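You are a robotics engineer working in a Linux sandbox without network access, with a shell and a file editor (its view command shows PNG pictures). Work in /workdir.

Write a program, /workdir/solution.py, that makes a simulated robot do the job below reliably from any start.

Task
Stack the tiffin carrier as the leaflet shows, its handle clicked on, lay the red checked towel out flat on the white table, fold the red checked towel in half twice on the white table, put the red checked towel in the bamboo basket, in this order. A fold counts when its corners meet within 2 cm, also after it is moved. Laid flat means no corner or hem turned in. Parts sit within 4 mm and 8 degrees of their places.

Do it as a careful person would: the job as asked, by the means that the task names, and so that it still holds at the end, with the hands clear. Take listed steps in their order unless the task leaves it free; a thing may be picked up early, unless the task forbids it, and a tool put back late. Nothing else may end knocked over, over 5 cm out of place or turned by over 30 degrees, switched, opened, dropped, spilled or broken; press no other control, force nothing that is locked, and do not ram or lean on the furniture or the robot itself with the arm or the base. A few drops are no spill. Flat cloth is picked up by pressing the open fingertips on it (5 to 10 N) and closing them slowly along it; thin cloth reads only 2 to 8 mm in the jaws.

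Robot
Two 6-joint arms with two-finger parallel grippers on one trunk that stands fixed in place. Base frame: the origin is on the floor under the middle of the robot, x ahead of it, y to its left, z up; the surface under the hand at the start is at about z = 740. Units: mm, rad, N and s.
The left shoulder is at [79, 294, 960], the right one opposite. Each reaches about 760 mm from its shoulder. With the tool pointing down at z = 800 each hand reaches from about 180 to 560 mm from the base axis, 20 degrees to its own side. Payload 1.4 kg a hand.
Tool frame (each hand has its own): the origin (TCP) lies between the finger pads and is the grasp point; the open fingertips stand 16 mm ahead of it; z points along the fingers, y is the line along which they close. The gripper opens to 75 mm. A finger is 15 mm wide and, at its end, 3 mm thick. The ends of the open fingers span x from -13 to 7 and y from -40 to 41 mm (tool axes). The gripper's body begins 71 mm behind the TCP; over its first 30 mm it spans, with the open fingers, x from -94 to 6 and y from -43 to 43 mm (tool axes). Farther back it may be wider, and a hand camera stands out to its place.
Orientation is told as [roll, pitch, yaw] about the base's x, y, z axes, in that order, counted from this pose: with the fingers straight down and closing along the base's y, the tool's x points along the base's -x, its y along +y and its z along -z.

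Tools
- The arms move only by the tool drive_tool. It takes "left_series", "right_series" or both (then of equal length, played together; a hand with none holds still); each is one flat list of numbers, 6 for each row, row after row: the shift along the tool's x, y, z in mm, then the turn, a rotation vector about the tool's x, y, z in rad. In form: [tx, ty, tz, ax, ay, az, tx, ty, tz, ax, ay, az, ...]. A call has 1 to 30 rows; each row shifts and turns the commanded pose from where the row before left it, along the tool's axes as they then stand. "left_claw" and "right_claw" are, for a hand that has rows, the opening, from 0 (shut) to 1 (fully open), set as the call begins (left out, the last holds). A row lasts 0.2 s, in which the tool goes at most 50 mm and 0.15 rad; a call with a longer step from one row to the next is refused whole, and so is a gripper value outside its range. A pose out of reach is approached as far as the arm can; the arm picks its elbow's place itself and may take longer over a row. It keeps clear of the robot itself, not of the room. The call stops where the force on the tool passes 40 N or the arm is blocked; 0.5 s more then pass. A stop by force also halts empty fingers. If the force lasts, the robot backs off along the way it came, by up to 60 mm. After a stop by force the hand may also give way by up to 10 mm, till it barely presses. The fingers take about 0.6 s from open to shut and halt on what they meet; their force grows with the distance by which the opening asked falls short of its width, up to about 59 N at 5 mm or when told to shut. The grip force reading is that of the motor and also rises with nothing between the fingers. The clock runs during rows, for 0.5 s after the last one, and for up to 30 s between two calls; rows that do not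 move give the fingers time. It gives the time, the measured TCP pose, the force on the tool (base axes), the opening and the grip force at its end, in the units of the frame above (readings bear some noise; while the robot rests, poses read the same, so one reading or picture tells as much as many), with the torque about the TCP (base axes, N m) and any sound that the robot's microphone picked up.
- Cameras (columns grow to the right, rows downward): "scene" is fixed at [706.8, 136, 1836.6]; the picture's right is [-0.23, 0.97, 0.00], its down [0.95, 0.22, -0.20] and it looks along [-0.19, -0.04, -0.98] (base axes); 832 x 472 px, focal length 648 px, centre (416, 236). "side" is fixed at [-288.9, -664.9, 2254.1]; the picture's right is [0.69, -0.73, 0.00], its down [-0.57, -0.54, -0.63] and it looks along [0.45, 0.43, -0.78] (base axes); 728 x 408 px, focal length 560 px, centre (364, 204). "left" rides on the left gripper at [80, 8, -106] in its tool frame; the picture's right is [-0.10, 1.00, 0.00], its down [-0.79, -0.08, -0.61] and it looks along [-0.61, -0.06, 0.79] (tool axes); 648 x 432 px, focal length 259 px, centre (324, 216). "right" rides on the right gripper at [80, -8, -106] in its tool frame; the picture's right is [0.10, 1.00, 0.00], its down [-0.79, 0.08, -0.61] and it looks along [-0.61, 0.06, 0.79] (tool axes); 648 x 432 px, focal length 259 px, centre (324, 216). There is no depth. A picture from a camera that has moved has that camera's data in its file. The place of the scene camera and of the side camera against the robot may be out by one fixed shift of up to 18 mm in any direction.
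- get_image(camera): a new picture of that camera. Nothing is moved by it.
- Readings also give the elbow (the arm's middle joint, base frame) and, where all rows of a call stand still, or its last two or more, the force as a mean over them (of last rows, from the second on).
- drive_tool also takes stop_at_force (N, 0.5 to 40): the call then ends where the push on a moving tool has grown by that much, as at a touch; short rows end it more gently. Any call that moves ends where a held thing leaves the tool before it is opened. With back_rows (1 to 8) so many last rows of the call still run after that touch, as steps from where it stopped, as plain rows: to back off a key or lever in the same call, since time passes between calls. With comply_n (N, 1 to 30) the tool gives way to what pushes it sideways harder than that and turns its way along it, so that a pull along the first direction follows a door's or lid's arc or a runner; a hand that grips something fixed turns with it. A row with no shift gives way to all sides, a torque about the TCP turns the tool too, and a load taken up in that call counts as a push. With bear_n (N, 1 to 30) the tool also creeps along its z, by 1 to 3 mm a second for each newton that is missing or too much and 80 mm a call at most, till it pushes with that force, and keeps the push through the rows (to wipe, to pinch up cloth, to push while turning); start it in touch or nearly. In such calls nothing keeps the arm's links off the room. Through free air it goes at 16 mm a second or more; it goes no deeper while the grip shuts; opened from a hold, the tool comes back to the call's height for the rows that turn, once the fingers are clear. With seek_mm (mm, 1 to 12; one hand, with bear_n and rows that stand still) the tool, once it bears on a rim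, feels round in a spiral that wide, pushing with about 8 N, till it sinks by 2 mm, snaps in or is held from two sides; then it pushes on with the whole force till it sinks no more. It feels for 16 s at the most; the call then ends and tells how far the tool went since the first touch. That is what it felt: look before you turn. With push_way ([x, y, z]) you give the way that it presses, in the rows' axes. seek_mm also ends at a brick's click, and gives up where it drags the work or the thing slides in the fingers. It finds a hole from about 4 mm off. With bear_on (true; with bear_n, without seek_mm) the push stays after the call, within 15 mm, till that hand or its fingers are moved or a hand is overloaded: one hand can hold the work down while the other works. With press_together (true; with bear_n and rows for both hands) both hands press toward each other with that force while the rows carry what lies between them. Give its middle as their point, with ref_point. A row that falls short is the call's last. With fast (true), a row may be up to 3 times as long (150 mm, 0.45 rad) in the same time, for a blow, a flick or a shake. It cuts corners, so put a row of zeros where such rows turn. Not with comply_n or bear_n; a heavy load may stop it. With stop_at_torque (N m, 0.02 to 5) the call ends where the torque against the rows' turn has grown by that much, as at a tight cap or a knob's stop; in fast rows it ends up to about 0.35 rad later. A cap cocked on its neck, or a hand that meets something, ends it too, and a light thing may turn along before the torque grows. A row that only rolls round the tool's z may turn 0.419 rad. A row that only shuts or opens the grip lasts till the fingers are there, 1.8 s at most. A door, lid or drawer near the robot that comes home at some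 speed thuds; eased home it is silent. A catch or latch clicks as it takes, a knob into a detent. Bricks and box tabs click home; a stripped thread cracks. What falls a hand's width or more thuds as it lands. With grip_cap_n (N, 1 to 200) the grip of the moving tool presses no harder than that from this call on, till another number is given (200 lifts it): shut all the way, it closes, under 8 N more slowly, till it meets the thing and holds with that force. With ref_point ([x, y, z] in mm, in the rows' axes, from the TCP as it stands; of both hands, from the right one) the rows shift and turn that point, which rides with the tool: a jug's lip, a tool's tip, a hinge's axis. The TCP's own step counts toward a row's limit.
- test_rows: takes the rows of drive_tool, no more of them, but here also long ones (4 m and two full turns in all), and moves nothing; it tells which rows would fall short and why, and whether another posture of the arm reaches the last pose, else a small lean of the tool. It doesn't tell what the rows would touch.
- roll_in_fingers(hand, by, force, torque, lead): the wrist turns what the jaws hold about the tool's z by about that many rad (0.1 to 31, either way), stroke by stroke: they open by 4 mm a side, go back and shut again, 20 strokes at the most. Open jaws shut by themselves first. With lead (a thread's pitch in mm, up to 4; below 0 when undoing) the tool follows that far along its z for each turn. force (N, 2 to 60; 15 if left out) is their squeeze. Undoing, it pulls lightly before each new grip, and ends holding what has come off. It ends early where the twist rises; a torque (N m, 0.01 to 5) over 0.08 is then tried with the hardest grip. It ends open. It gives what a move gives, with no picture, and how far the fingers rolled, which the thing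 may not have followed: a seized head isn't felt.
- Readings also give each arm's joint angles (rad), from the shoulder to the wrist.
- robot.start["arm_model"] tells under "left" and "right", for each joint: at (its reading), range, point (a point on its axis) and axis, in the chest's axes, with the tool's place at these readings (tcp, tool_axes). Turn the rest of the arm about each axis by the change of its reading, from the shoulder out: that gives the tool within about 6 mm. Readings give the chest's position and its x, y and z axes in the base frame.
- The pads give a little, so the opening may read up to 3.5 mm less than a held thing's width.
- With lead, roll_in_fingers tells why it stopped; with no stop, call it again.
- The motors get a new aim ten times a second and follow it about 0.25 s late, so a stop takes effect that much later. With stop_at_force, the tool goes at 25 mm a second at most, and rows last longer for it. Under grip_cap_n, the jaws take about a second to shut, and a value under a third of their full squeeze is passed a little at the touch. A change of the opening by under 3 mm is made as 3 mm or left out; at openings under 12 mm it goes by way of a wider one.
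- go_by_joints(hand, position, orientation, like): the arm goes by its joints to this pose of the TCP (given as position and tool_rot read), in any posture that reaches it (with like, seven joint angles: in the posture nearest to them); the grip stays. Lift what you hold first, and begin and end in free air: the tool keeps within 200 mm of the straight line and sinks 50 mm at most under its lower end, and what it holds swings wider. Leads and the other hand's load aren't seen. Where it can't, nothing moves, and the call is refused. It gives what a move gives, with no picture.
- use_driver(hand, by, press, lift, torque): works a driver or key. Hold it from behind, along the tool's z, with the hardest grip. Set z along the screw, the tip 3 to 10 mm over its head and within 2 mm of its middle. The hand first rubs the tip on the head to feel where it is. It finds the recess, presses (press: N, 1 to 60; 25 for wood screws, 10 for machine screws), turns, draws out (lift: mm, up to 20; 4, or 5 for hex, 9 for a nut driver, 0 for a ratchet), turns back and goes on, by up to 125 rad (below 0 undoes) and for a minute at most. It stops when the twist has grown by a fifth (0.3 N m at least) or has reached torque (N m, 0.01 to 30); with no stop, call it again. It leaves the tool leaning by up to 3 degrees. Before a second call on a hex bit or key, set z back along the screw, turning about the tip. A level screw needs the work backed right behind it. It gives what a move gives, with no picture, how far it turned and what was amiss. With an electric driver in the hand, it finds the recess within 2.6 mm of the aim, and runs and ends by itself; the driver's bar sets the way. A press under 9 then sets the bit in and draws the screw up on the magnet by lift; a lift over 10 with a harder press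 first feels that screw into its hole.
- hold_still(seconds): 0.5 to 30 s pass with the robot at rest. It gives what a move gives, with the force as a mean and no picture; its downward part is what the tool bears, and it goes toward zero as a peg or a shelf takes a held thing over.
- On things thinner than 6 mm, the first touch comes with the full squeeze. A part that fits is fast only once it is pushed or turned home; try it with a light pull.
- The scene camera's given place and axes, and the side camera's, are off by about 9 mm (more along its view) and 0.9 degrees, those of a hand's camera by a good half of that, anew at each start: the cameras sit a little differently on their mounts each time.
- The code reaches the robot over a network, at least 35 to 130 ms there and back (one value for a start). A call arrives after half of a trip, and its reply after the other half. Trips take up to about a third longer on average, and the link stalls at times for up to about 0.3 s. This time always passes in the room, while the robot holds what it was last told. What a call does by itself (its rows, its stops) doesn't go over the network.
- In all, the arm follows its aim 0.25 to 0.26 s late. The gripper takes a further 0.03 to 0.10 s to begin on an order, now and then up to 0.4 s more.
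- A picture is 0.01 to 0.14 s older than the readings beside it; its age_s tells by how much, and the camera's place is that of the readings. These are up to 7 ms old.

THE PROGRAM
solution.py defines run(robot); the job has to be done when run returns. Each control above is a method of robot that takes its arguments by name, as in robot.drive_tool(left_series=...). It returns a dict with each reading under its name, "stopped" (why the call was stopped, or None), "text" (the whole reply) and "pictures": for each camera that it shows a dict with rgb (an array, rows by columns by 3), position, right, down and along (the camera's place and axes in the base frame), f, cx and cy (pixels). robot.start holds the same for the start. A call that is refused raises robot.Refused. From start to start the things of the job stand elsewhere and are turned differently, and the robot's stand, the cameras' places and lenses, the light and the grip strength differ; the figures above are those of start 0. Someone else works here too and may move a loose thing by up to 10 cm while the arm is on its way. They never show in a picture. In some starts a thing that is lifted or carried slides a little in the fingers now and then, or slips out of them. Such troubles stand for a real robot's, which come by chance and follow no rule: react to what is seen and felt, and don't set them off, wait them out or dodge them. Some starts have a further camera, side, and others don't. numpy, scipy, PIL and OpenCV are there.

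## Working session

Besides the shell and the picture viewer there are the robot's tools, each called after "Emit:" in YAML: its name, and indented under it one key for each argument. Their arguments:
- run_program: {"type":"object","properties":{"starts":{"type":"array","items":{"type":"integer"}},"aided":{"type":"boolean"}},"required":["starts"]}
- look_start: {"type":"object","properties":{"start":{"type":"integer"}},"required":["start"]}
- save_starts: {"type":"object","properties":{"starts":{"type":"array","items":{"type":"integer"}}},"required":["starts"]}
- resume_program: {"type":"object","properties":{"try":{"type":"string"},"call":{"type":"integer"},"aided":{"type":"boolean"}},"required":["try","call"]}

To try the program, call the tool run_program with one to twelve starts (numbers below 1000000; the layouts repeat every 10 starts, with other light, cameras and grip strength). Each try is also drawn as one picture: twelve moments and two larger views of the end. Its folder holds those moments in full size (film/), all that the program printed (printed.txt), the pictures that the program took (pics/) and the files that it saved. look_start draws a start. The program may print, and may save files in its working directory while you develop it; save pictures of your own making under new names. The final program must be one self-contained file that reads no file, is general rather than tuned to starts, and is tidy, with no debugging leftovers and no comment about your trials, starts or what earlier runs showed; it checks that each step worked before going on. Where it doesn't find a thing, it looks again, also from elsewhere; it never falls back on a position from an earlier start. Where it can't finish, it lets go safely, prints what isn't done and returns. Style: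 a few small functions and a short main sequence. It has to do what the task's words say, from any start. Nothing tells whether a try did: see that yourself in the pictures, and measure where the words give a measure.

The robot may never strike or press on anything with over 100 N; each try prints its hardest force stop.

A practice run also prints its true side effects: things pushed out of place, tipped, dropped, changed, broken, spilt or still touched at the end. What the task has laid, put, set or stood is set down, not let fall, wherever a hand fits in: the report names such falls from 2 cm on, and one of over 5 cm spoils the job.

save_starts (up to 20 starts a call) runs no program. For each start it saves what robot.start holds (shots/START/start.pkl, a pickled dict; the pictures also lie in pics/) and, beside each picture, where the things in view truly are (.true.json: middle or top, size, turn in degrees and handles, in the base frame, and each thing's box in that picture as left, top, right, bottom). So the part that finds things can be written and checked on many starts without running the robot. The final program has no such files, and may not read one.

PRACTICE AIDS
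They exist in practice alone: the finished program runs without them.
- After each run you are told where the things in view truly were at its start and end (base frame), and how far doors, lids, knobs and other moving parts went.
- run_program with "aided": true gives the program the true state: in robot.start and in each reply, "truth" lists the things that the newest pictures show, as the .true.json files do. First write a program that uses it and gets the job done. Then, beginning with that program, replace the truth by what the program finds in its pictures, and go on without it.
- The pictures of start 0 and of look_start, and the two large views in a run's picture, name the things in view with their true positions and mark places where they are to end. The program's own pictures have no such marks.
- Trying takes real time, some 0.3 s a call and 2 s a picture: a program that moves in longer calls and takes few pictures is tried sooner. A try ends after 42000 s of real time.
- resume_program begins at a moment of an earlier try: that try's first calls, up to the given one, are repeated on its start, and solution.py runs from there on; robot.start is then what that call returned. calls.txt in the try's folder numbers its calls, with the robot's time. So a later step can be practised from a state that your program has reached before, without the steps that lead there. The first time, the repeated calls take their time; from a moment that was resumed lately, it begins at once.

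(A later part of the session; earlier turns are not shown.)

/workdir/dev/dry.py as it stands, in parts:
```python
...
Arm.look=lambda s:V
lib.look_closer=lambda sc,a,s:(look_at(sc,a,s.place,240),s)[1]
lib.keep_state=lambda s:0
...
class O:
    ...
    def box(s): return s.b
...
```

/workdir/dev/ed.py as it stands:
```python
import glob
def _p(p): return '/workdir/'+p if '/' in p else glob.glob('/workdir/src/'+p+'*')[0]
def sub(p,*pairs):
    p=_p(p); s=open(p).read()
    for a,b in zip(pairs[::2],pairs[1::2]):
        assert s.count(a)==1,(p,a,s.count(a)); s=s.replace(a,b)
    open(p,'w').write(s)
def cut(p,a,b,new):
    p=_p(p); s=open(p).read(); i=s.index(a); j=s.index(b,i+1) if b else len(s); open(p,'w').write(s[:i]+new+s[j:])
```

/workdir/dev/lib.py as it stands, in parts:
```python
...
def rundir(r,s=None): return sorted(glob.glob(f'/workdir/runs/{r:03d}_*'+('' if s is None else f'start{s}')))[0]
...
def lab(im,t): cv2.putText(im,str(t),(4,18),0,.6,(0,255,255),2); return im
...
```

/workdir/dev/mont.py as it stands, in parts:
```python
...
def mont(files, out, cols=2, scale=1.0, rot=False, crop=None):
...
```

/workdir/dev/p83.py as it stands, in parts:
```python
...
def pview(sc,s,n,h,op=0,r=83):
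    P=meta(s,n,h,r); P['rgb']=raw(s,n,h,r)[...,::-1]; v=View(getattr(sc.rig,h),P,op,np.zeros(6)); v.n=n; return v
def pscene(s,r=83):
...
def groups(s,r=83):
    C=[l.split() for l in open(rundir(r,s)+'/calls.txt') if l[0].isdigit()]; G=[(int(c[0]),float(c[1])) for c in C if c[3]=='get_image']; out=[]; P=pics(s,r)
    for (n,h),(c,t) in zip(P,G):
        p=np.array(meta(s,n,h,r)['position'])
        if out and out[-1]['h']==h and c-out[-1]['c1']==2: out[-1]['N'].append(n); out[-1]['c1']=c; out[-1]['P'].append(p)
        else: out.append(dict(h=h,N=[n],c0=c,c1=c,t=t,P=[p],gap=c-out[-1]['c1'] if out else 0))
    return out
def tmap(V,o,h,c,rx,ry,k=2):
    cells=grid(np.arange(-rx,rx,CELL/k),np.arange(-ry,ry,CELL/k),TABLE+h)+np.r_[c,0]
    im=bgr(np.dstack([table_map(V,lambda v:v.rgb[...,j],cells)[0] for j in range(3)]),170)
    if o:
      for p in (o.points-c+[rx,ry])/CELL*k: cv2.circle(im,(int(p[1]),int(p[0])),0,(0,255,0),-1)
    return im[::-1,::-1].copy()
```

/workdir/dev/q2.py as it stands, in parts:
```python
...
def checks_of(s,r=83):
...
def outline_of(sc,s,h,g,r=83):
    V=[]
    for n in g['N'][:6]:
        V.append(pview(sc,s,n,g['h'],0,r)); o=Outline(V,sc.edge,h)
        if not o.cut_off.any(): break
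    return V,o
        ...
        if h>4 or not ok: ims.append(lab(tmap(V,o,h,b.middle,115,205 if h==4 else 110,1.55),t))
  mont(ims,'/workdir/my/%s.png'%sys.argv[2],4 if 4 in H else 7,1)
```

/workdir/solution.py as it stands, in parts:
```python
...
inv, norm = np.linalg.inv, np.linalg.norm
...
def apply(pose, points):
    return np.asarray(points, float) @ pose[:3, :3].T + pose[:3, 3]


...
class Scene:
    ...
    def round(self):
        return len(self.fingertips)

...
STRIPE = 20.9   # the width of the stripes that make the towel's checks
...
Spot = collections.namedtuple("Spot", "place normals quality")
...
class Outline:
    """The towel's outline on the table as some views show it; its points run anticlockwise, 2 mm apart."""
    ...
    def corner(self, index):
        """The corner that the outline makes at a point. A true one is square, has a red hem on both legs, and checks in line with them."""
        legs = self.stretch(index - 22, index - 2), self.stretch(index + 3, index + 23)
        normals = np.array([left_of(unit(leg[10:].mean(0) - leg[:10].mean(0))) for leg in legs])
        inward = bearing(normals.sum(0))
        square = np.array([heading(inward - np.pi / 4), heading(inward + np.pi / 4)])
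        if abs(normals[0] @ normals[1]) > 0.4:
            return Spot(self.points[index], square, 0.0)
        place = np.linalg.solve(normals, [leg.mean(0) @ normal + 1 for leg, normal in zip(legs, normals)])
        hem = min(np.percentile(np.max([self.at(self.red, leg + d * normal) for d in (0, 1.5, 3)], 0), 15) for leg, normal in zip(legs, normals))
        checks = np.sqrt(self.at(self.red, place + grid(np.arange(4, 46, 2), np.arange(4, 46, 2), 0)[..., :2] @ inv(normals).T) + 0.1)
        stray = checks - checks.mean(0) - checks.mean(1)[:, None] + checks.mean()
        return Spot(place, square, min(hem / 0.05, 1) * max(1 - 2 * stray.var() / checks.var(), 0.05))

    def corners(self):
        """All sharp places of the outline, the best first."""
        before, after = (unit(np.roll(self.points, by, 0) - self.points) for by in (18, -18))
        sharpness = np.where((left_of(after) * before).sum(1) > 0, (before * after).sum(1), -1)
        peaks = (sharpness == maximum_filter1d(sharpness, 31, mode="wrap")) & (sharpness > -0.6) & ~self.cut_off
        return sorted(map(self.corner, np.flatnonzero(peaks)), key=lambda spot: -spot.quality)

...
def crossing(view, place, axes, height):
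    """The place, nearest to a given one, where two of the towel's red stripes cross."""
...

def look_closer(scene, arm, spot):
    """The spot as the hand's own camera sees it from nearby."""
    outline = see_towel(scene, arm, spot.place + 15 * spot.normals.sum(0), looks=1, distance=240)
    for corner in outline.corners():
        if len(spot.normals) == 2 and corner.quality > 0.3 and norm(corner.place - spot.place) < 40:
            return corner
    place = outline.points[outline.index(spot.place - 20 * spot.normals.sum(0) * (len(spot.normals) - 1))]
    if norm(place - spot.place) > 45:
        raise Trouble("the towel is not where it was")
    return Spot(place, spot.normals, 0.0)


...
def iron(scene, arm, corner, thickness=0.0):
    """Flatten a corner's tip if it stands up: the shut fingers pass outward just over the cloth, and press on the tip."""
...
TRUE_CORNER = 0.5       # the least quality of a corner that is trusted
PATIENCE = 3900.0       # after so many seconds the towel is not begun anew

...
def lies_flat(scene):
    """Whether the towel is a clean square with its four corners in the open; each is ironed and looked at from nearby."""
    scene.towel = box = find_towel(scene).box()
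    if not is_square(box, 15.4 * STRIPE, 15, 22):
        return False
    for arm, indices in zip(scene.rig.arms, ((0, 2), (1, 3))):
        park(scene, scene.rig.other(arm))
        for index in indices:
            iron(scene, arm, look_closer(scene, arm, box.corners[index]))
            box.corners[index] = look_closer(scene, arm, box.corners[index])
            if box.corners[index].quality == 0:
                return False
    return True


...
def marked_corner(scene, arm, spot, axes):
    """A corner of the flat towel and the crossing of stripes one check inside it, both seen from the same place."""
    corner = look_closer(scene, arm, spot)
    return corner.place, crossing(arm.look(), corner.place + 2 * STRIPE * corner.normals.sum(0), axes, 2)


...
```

View /workdir/my/a.png

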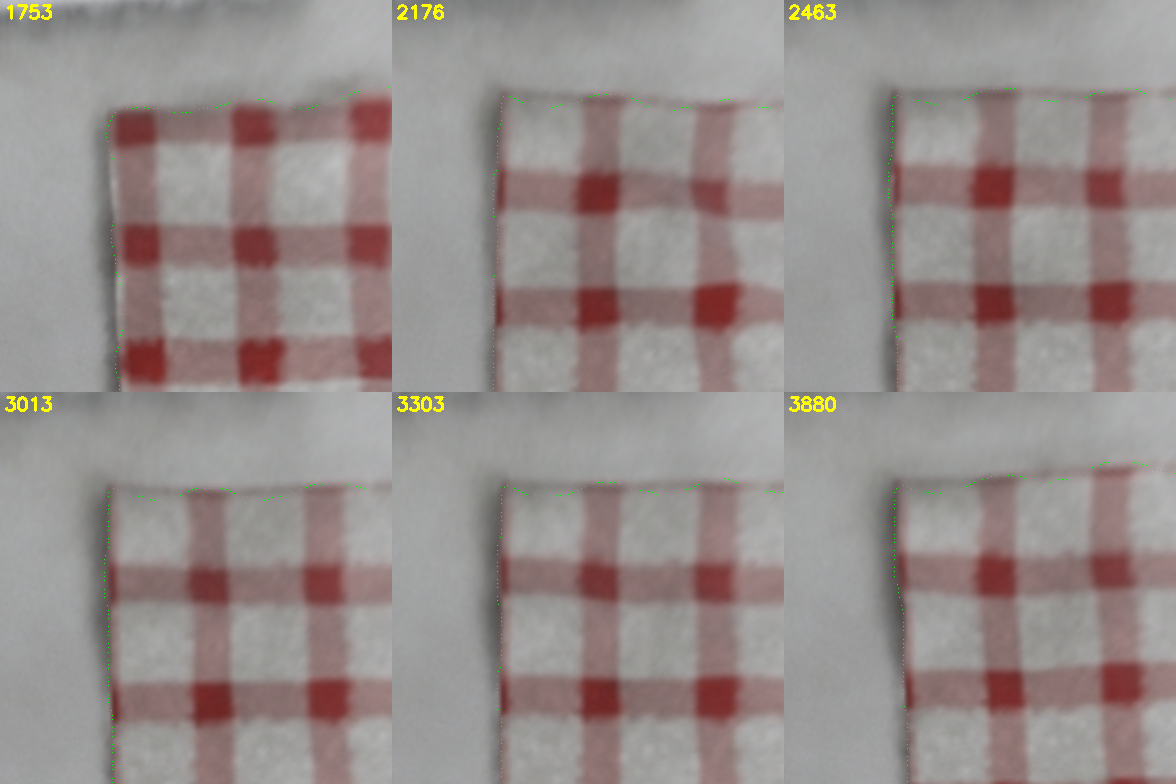

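```bash
cd /workdir/dev; cmp ../solution.py ../my/solution_085.py && echo same; cat > q15.py <<'E'
from q2 import *
import inspect,textwrap
src=textwrap.dedent(inspect.getsource(Outline.corner)).replace('(0, 1.5, 3)','(-3, -1.5, 0, 1.5, 3)'); ns={}; exec(src,lib.__dict__,ns); OLD,NEW=Outline.corner,ns['corner']
ims=[]; n=0; t0=time.time()
for r,s in eval(sys.argv[1]):
    if time.time()-t0>150: break
    sc=pscene(s,r); G=groups(s,r)
    for i,g in enumerate(G):
        if g['t']<400 or not 6<=g['gap']<=22 or G[i-1]['h']!=g['h']: continue
        # a second close look from about the same place = the look after ironing
        if not 900<g['P'][0][2]<1010 or norm(g['P'][0]-G[i-1]['P'][-1])>40: continue
        v=pview(sc,s,g['N'][0],g['h'],0,r)
        try: o=Outline([v],sc.edge)
        except Trouble: continue
        aim=apply(v.tool,v.arm.mount[:3,3]+240*np.array([-.27,0,.96]))[:2]; q=[]
        for f in (OLD,NEW):
            Outline.corner=f; C=[c for c in o.corners() if norm(c.place-aim)<60]; q.append(C[0].quality if C else 0)
        n+=1
        if q[0]<=.3:
            t='%d@%d %.2f %.2f'%(s,g['t'],*q); print(t,flush=True); ims.append(lab(tmap([v],o,2,aim,60,60,3),t))
print(n,'views'); 
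if ims: mont(ims,'/workdir/my/%s.png'%sys.argv[2],6,1)
E
timeout 280 python3 q15.py "[(85,s) for s in (183,193,180,181,182,184,185,187,188,189)]+[(83,s) for s in (160,161,162,163)]" a > /tmp/a.txt 2>&1 & timeout 280 python3 q15.py "[(85,195),(85,186)]+[(83,s) for s in (173,165,169,164,166,167,168)]" b > /tmp/b.txt 2>&1; wait; cat /tmp/a.txt /tmp/b.txt
```

```text
same
183@1585 0.16 0.28
183@2221 0.13 0.19
183@2503 0.14 0.20
183@3054 0.19 0.30
183@3346 0.11 0.20
183@3923 0.13 0.17
180@441 0.00 0.00
160@448 0.00 0.00
161@781 0.00 0.00
161@1264 0.20 0.58
162@684 0.21 0.56
162@1714 0.00 0.00
162@2182 0.00 0.00
162@2364 0.00 0.00
162@2867 0.24 0.60
126 views
195@2461 0.00 0.00
195@3244 0.00 0.00
195@3884 0.00 0.00
173@719 0.14 0.28
173@3029 0.10 0.32
173@4281 0.23 0.24
173@5185 0.09 0.09
173@5705 0.08 0.10
165@578 0.00 0.00
165@600 0.00 0.00
165@1898 0.26 0.69
165@2373 0.00 0.00
165@3576 0.00 0.00
165@6163 0.00 0.00
165@6430 0.00 0.00
165@7193 0.02 0.02
165@7969 0.00 0.00
165@8443 0.00 0.00
167@1241 0.00 0.00
191 views
```

View /workdir/my/a.png

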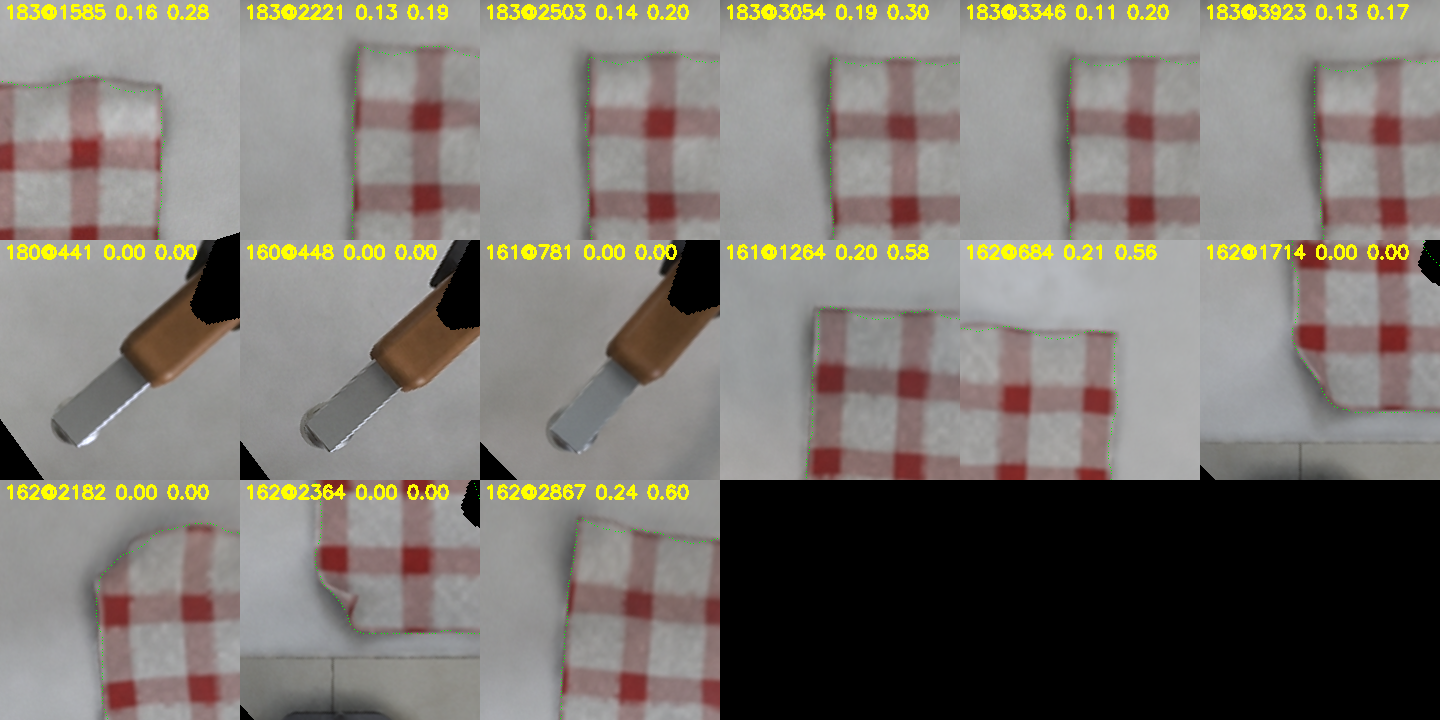

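View /workdir/my/b.png

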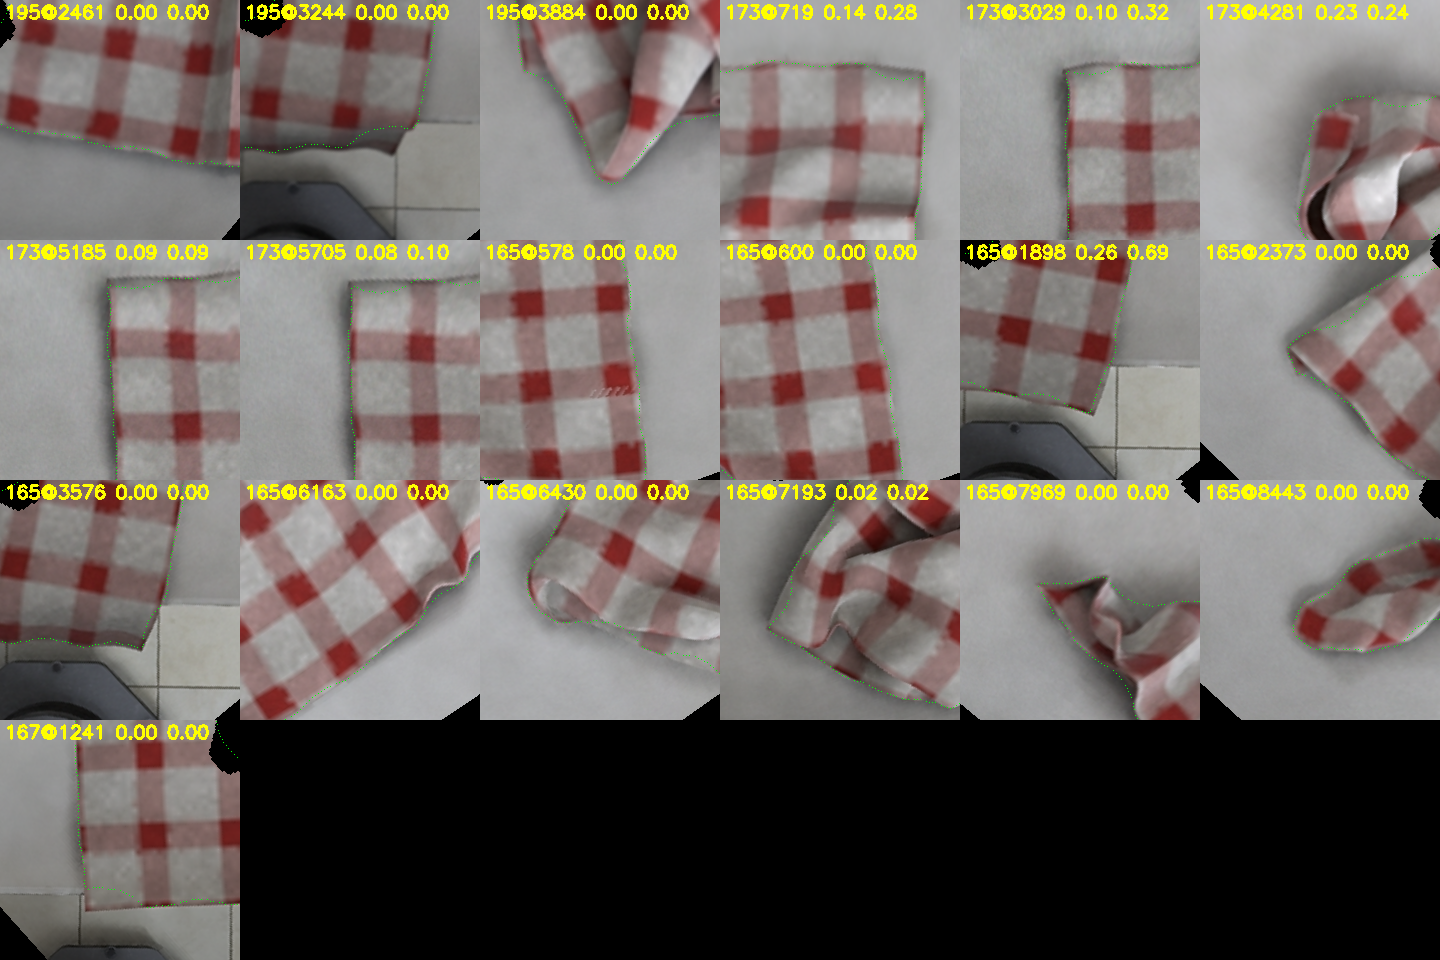

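```bash
cd /workdir/dev; cat > e.py <<'E'
from ed import *
sub('70_cloth','''def look_closer(scene, arm, spot):
    """The spot as the hand's own camera sees it from nearby."""''','''def look_closer(scene, arm, spot, least=0.3):
    """The spot as the hand's own camera sees it from nearby; a corner counts as one from the quality `least` on."""''',
'corner.quality > 0.3 and','corner.quality > least and')
sub('80_towel','''PATIENCE = 3900.0       #''','''FAINT_CORNER = 0.06     # the same once the towel lies open and square; its thin hems may hardly show
PATIENCE = 12000.0      #''',
'''            iron(scene, arm, look_closer(scene, arm, box.corners[index]))
            box.corners[index] = look_closer(scene, arm, box.corners[index])
''','''            iron(scene, arm, look_closer(scene, arm, box.corners[index], FAINT_CORNER))
            box.corners[index] = look_closer(scene, arm, box.corners[index], FAINT_CORNER)
''','''    corner = look_closer(scene, arm, spot)
''','''    corner = look_closer(scene, arm, spot, FAINT_CORNER)
''')
sub('dev/dry.py','lib.look_closer=lambda sc,a,s:','lib.look_closer=lambda sc,a,s,least=.3:')
E
python3 e.py; python3 final.py; diff ../my/solution_085.py ../solution.py
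cat > q16.py <<'E'
from q2 import *
for r,s,T in ((85,183,(1585,2221,2503,3054,3346,3923)),(83,173,(719,3029,5185,5705)),(83,161,(1264,)),(83,162,(684,2867,1714,2182,2364))):
    sc=pscene(s,r); out=[]
    for g in groups(s,r):
        if int(g['t']) not in T: continue
        v=pview(sc,s,g['N'][0],g['h'],0,r); lib.look_at=lambda *a,**k:v; o=Outline([v],sc.edge)
        aim=apply(v.tool,v.arm.mount[:3,3]+240*np.array([-.27,0,.96]))[:2]; N=np.diag(np.sign(o.points.mean(0)-aim)); sp=Spot(aim-15*N.sum(0),N,0.)
        a,b=look_closer(sc,v.arm,sp),look_closer(sc,v.arm,sp,FAINT_CORNER)
        m=crossing(v,b.place+2*STRIPE*b.normals.sum(0),np.eye(2),2)-b.place-2*STRIPE*b.normals.sum(0)
        out.append('%d: %d->%d %s'%(g['t'],a.quality>0,b.quality>0,m.round() if b.quality else ''))
    print(s,*out,sep=' | ')
E
(timeout 200 python3 dry.py > /tmp/dry.txt 2>&1 &); python3 q16.py
cat > q17.py <<'E'
from q2 import *
ims=[]
for s in (193,180,181,182,184,185,186,187,188,189):
    r=85; sc=pscene(s,r); G=groups(s,r); K=checks_of(s,r); g4=[g for h,g in K if h==4][-1]; g8=[g for h,g in K if h==8][-1]
    gf=[g for i,g in enumerate(G) if g['t']<g4['t'] and g['h']=='right' and g['P'][0][2]>1020 and len(g['N'])>=3 and g['gap']>=10 and G[i-1]['h']=='right' and G[i-2]['h']=='left' and len(G[i-1]['N'])==1][-1]
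    for h,g in ((2.,gf),(4,g4),(8,g8)):
        V,o=outline_of(sc,s,h,g,r); ims.append(lab(cv2.resize(tmap(V,None,h,o.points.mean(0),200,200,1),(190,190),interpolation=cv2.INTER_AREA),'%d@%d'%(s,g['t'])))
    F=cv2.imread(rundir(r,s)+'/film.png'); ims.append(cv2.resize(F[409:590,1010:1280],(190,190),interpolation=cv2.INTER_AREA))
mont(ims,'/workdir/my/a.png',8,1)
E
timeout 250 python3 q17.py; cat /tmp/dry.txt
```

```text
2175 lines; longest 145
[]
1518,1519c1518,1519
< def look_closer(scene, arm, spot):
<     """The spot as the hand's own camera sees it from nearby."""
---
> def look_closer(scene, arm, spot, least=0.3):
>     """The spot as the hand's own camera sees it from nearby; a corner counts as one from the quality `least` on."""
1522c1522
<         if len(spot.normals) == 2 and corner.quality > 0.3 and norm(corner.place - spot.place) < 40:
---
>         if len(spot.normals) == 2 and corner.quality > least and norm(corner.place - spot.place) < 40:
1690c1690,1691
< PATIENCE = 3900.0       # after so many seconds the towel is not begun anew
---
> FAINT_CORNER = 0.06     # the same once the towel lies open and square; its thin hems may hardly show
> PATIENCE = 12000.0      # after so many seconds the towel is not begun anew
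1847,1848c1848,1849
<             iron(scene, arm, look_closer(scene, arm, box.corners[index]))
<             box.corners[index] = look_closer(scene, arm, box.corners[index])
---
>             iron(scene, arm, look_closer(scene, arm, box.corners[index], FAINT_CORNER))
>             box.corners[index] = look_closer(scene, arm, box.corners[index], FAINT_CORNER)
1897c1898
<     corner = look_closer(scene, arm, spot)
---
>     corner = look_closer(scene, arm, spot, FAINT_CORNER)
183 | 1585: 0->1 [  8. -11.] | 2221: 0->1 [12.  9.] | 2503: 0->1 [12. 10.] | 3054: 0->1 [11.  8.] | 3346: 0->1 [12. 10.] | 3923: 0->1 [11. 10.]
173 | 719: 0->1 [ 12. -10.] | 3029: 0->1 [11. 11.] | 5185: 0->1 [13. 10.] | 5705: 0->1 [14. 11.]
161 | 1264: 0->1 [11. -8.]
162 | 684: 0->1 [12. 10.] | 1714: 0->0  | 2182: 0->0  | 2364: 0->0  | 2867: 0->1 [8. 9.]
Traceback (most recent call last):
  File "/workdir/dev/q17.py", line 4, in <module>
    r=85; sc=pscene(s,r); G=groups(s,r); K=checks_of(s,r); g4=[g for h,g in K if h==4][-1]; g8=[g for h,g in K if h==8][-1]
                                                              ~~~~~~~~~~~~~~~~~~~~~~~~^^^^
IndexError: list index out of range
```

View /workdir/my/a.png

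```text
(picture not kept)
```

```bash
cd /workdir/dev; cat /tmp/dry.txt; cat > q17.py <<'E'
from q2 import *
ims=[]
for s in (193,180,181,182,184,185,186,187,188,189):
    r=85; sc=pscene(s,r); G=groups(s,r)
    high=[g for g in G if g['h']=='right' and g['P'][0][2]>1020 and len(g['N'])>=3]
    gf,g4=high[-2:]; last=[g for g in G if g['h']=='right'][-1]; g8=[g for g in G if g['t']>last['t']][1]
    for h,g in ((2.,gf),(4,g4),(8,g8)):
        V,o=outline_of(sc,s,h,g,r); ims.append(lab(cv2.resize(tmap(V,None,h,o.points.mean(0),200,200,1),(190,190),interpolation=cv2.INTER_AREA),'%d@%d'%(s,g['t'])))
    F=cv2.imread(rundir(r,s)+'/film.png'); ims.append(cv2.resize(F[409:590,1010:1280],(190,190),interpolation=cv2.INTER_AREA))
mont(ims,'/workdir/my/steps.png',8,1)
E
timeout 200 python3 q17.py
```

```text
20 330.0 [387. 261.] 179 255 379 437 491 524
21 330.0 [420. 300.] 178 253 378 436 489 522
22 330.0 [428. 251.] 179 255 380 438 490 523
13 330.0 [406. 300.] 178 253 378 436 488 521
24 280.0 [370. 300.] 177 252 375 433 485 518
25 330.0 [439. 398.] 178 252 376 434 487 517
16 230.0 [326. 352.] 178 253 374 432 483 516
27 330.0 [398. 264.] 179 255 379 437 489 521
28 330.0 [420. 350.] 178 253 377 435 488 521
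29 330.0 [420. 250.] 179 255 379 437 489 521
```

View /workdir/my/steps.png

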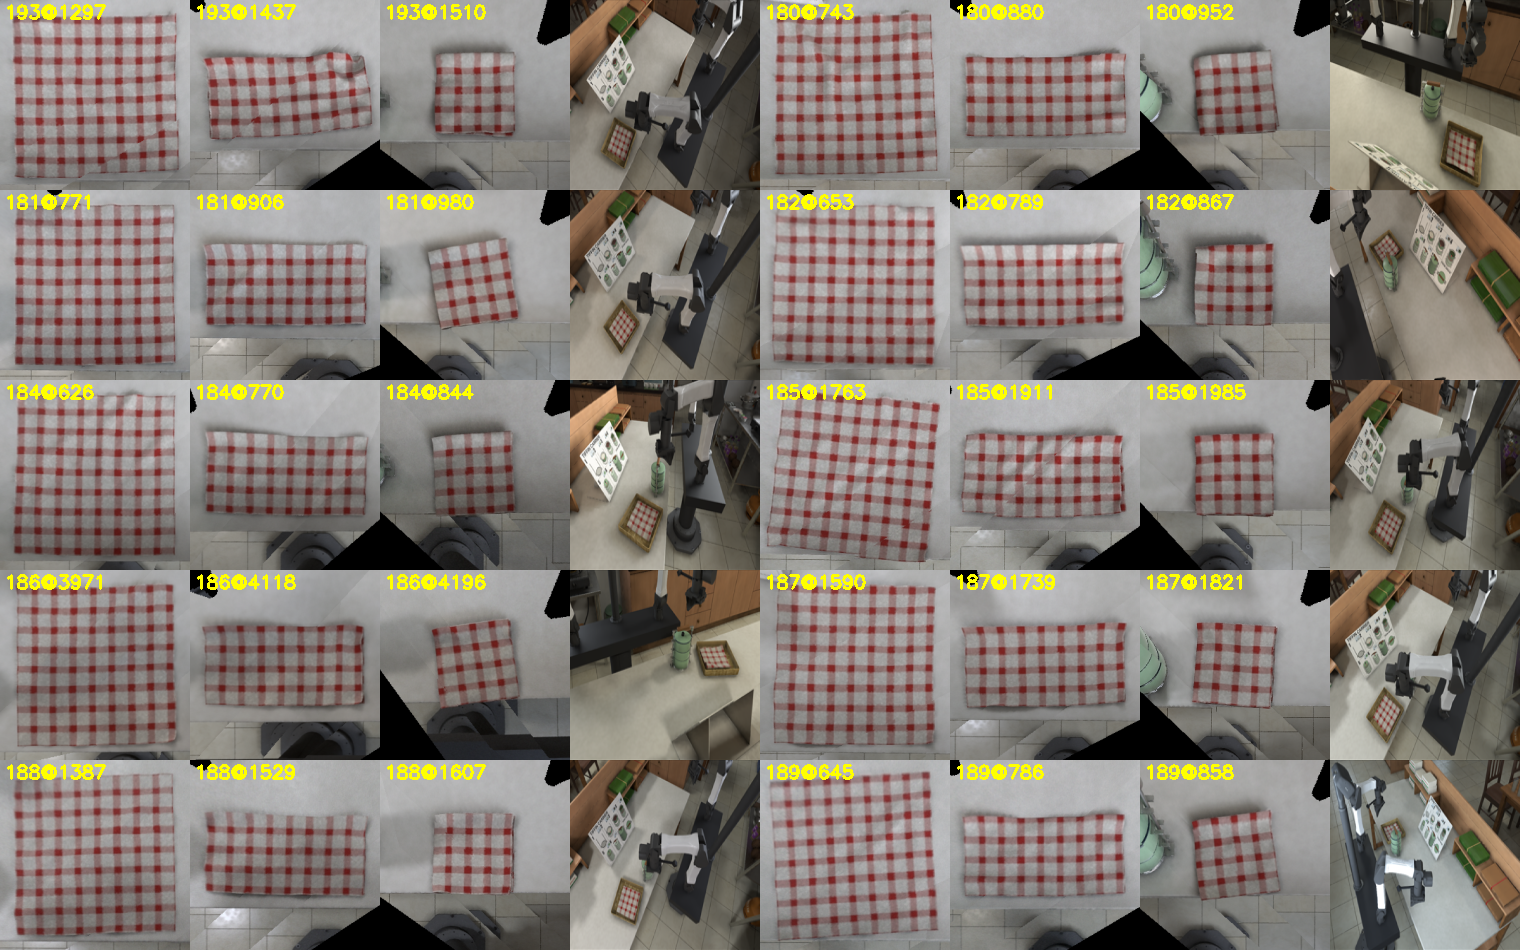

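```bash
cd /workdir; python3 -B -c "import solution; print(solution.run, solution.PATIENCE)"; grep -nE "open\(|pickle|truth|DEBUG|note\(|layout|trial|earlier|start [0-9]|run [0-9]" solution.py; grep -n "print(" solution.py; head -22 solution.py; tail -14 solution.py; diff my/solution_085.py solution.py | grep -c '^>'; cp solution.py my/solution_final.py
```

```text
<function run at 0x7f738538b880> 12000.0
1834:def lies_open(box):
1868:        if lies_open(outline.box()):
2160:            print(f"Beginning again: {trouble}.")
2175:        print(f"Stopped: {trouble}. Not done:", ", ".join(name for step, name in JOB.items() if step not in scene.done))
"""Stack the tiffin carrier, then spread the towel, fold it twice and put it in the basket.

Lengths are in mm, angles in rad. A pose is a 4 x 4 matrix in the base frame.
"""
import collections
import contextlib
import copy
import functools
import itertools

import cv2
import numpy as np
from scipy.ndimage import gaussian_filter1d, map_coordinates, maximum_filter1d
from scipy.optimize import least_squares
from scipy.spatial.distance import cdist
from scipy.spatial.transform import Rotation

TABLE = 740.0
UP = np.array([0.0, 0.0, 1.0])
DOWN = np.diag([-1.0, 1.0, -1.0, 1.0])      # the tool pointing down and closing along y
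inv, norm = np.linalg.inv, np.linalg.norm


JOB = {stack_carrier: "stacking the tiffin carrier", lay_flat: "laying the towel flat", fold_once: "the first fold",
       fold_again: "the second fold", put_in_basket: "putting the towel in the basket"}


def run(robot):
    scene = Scene(Rig(robot))
    try:
        persist(scene, [survey, stack_carrier], tries=8)
        persist(scene, [fetch_back, lay_flat, fold_once, fold_again, put_in_basket], tries=30)
        for arm in scene.rig.arms:
            park(scene, arm)
    except (Trouble, robot.Refused) as trouble:
        print(f"Stopped: {trouble}. Not done:", ", ".join(name for step, name in JOB.items() if step not in scene.done))
8
```

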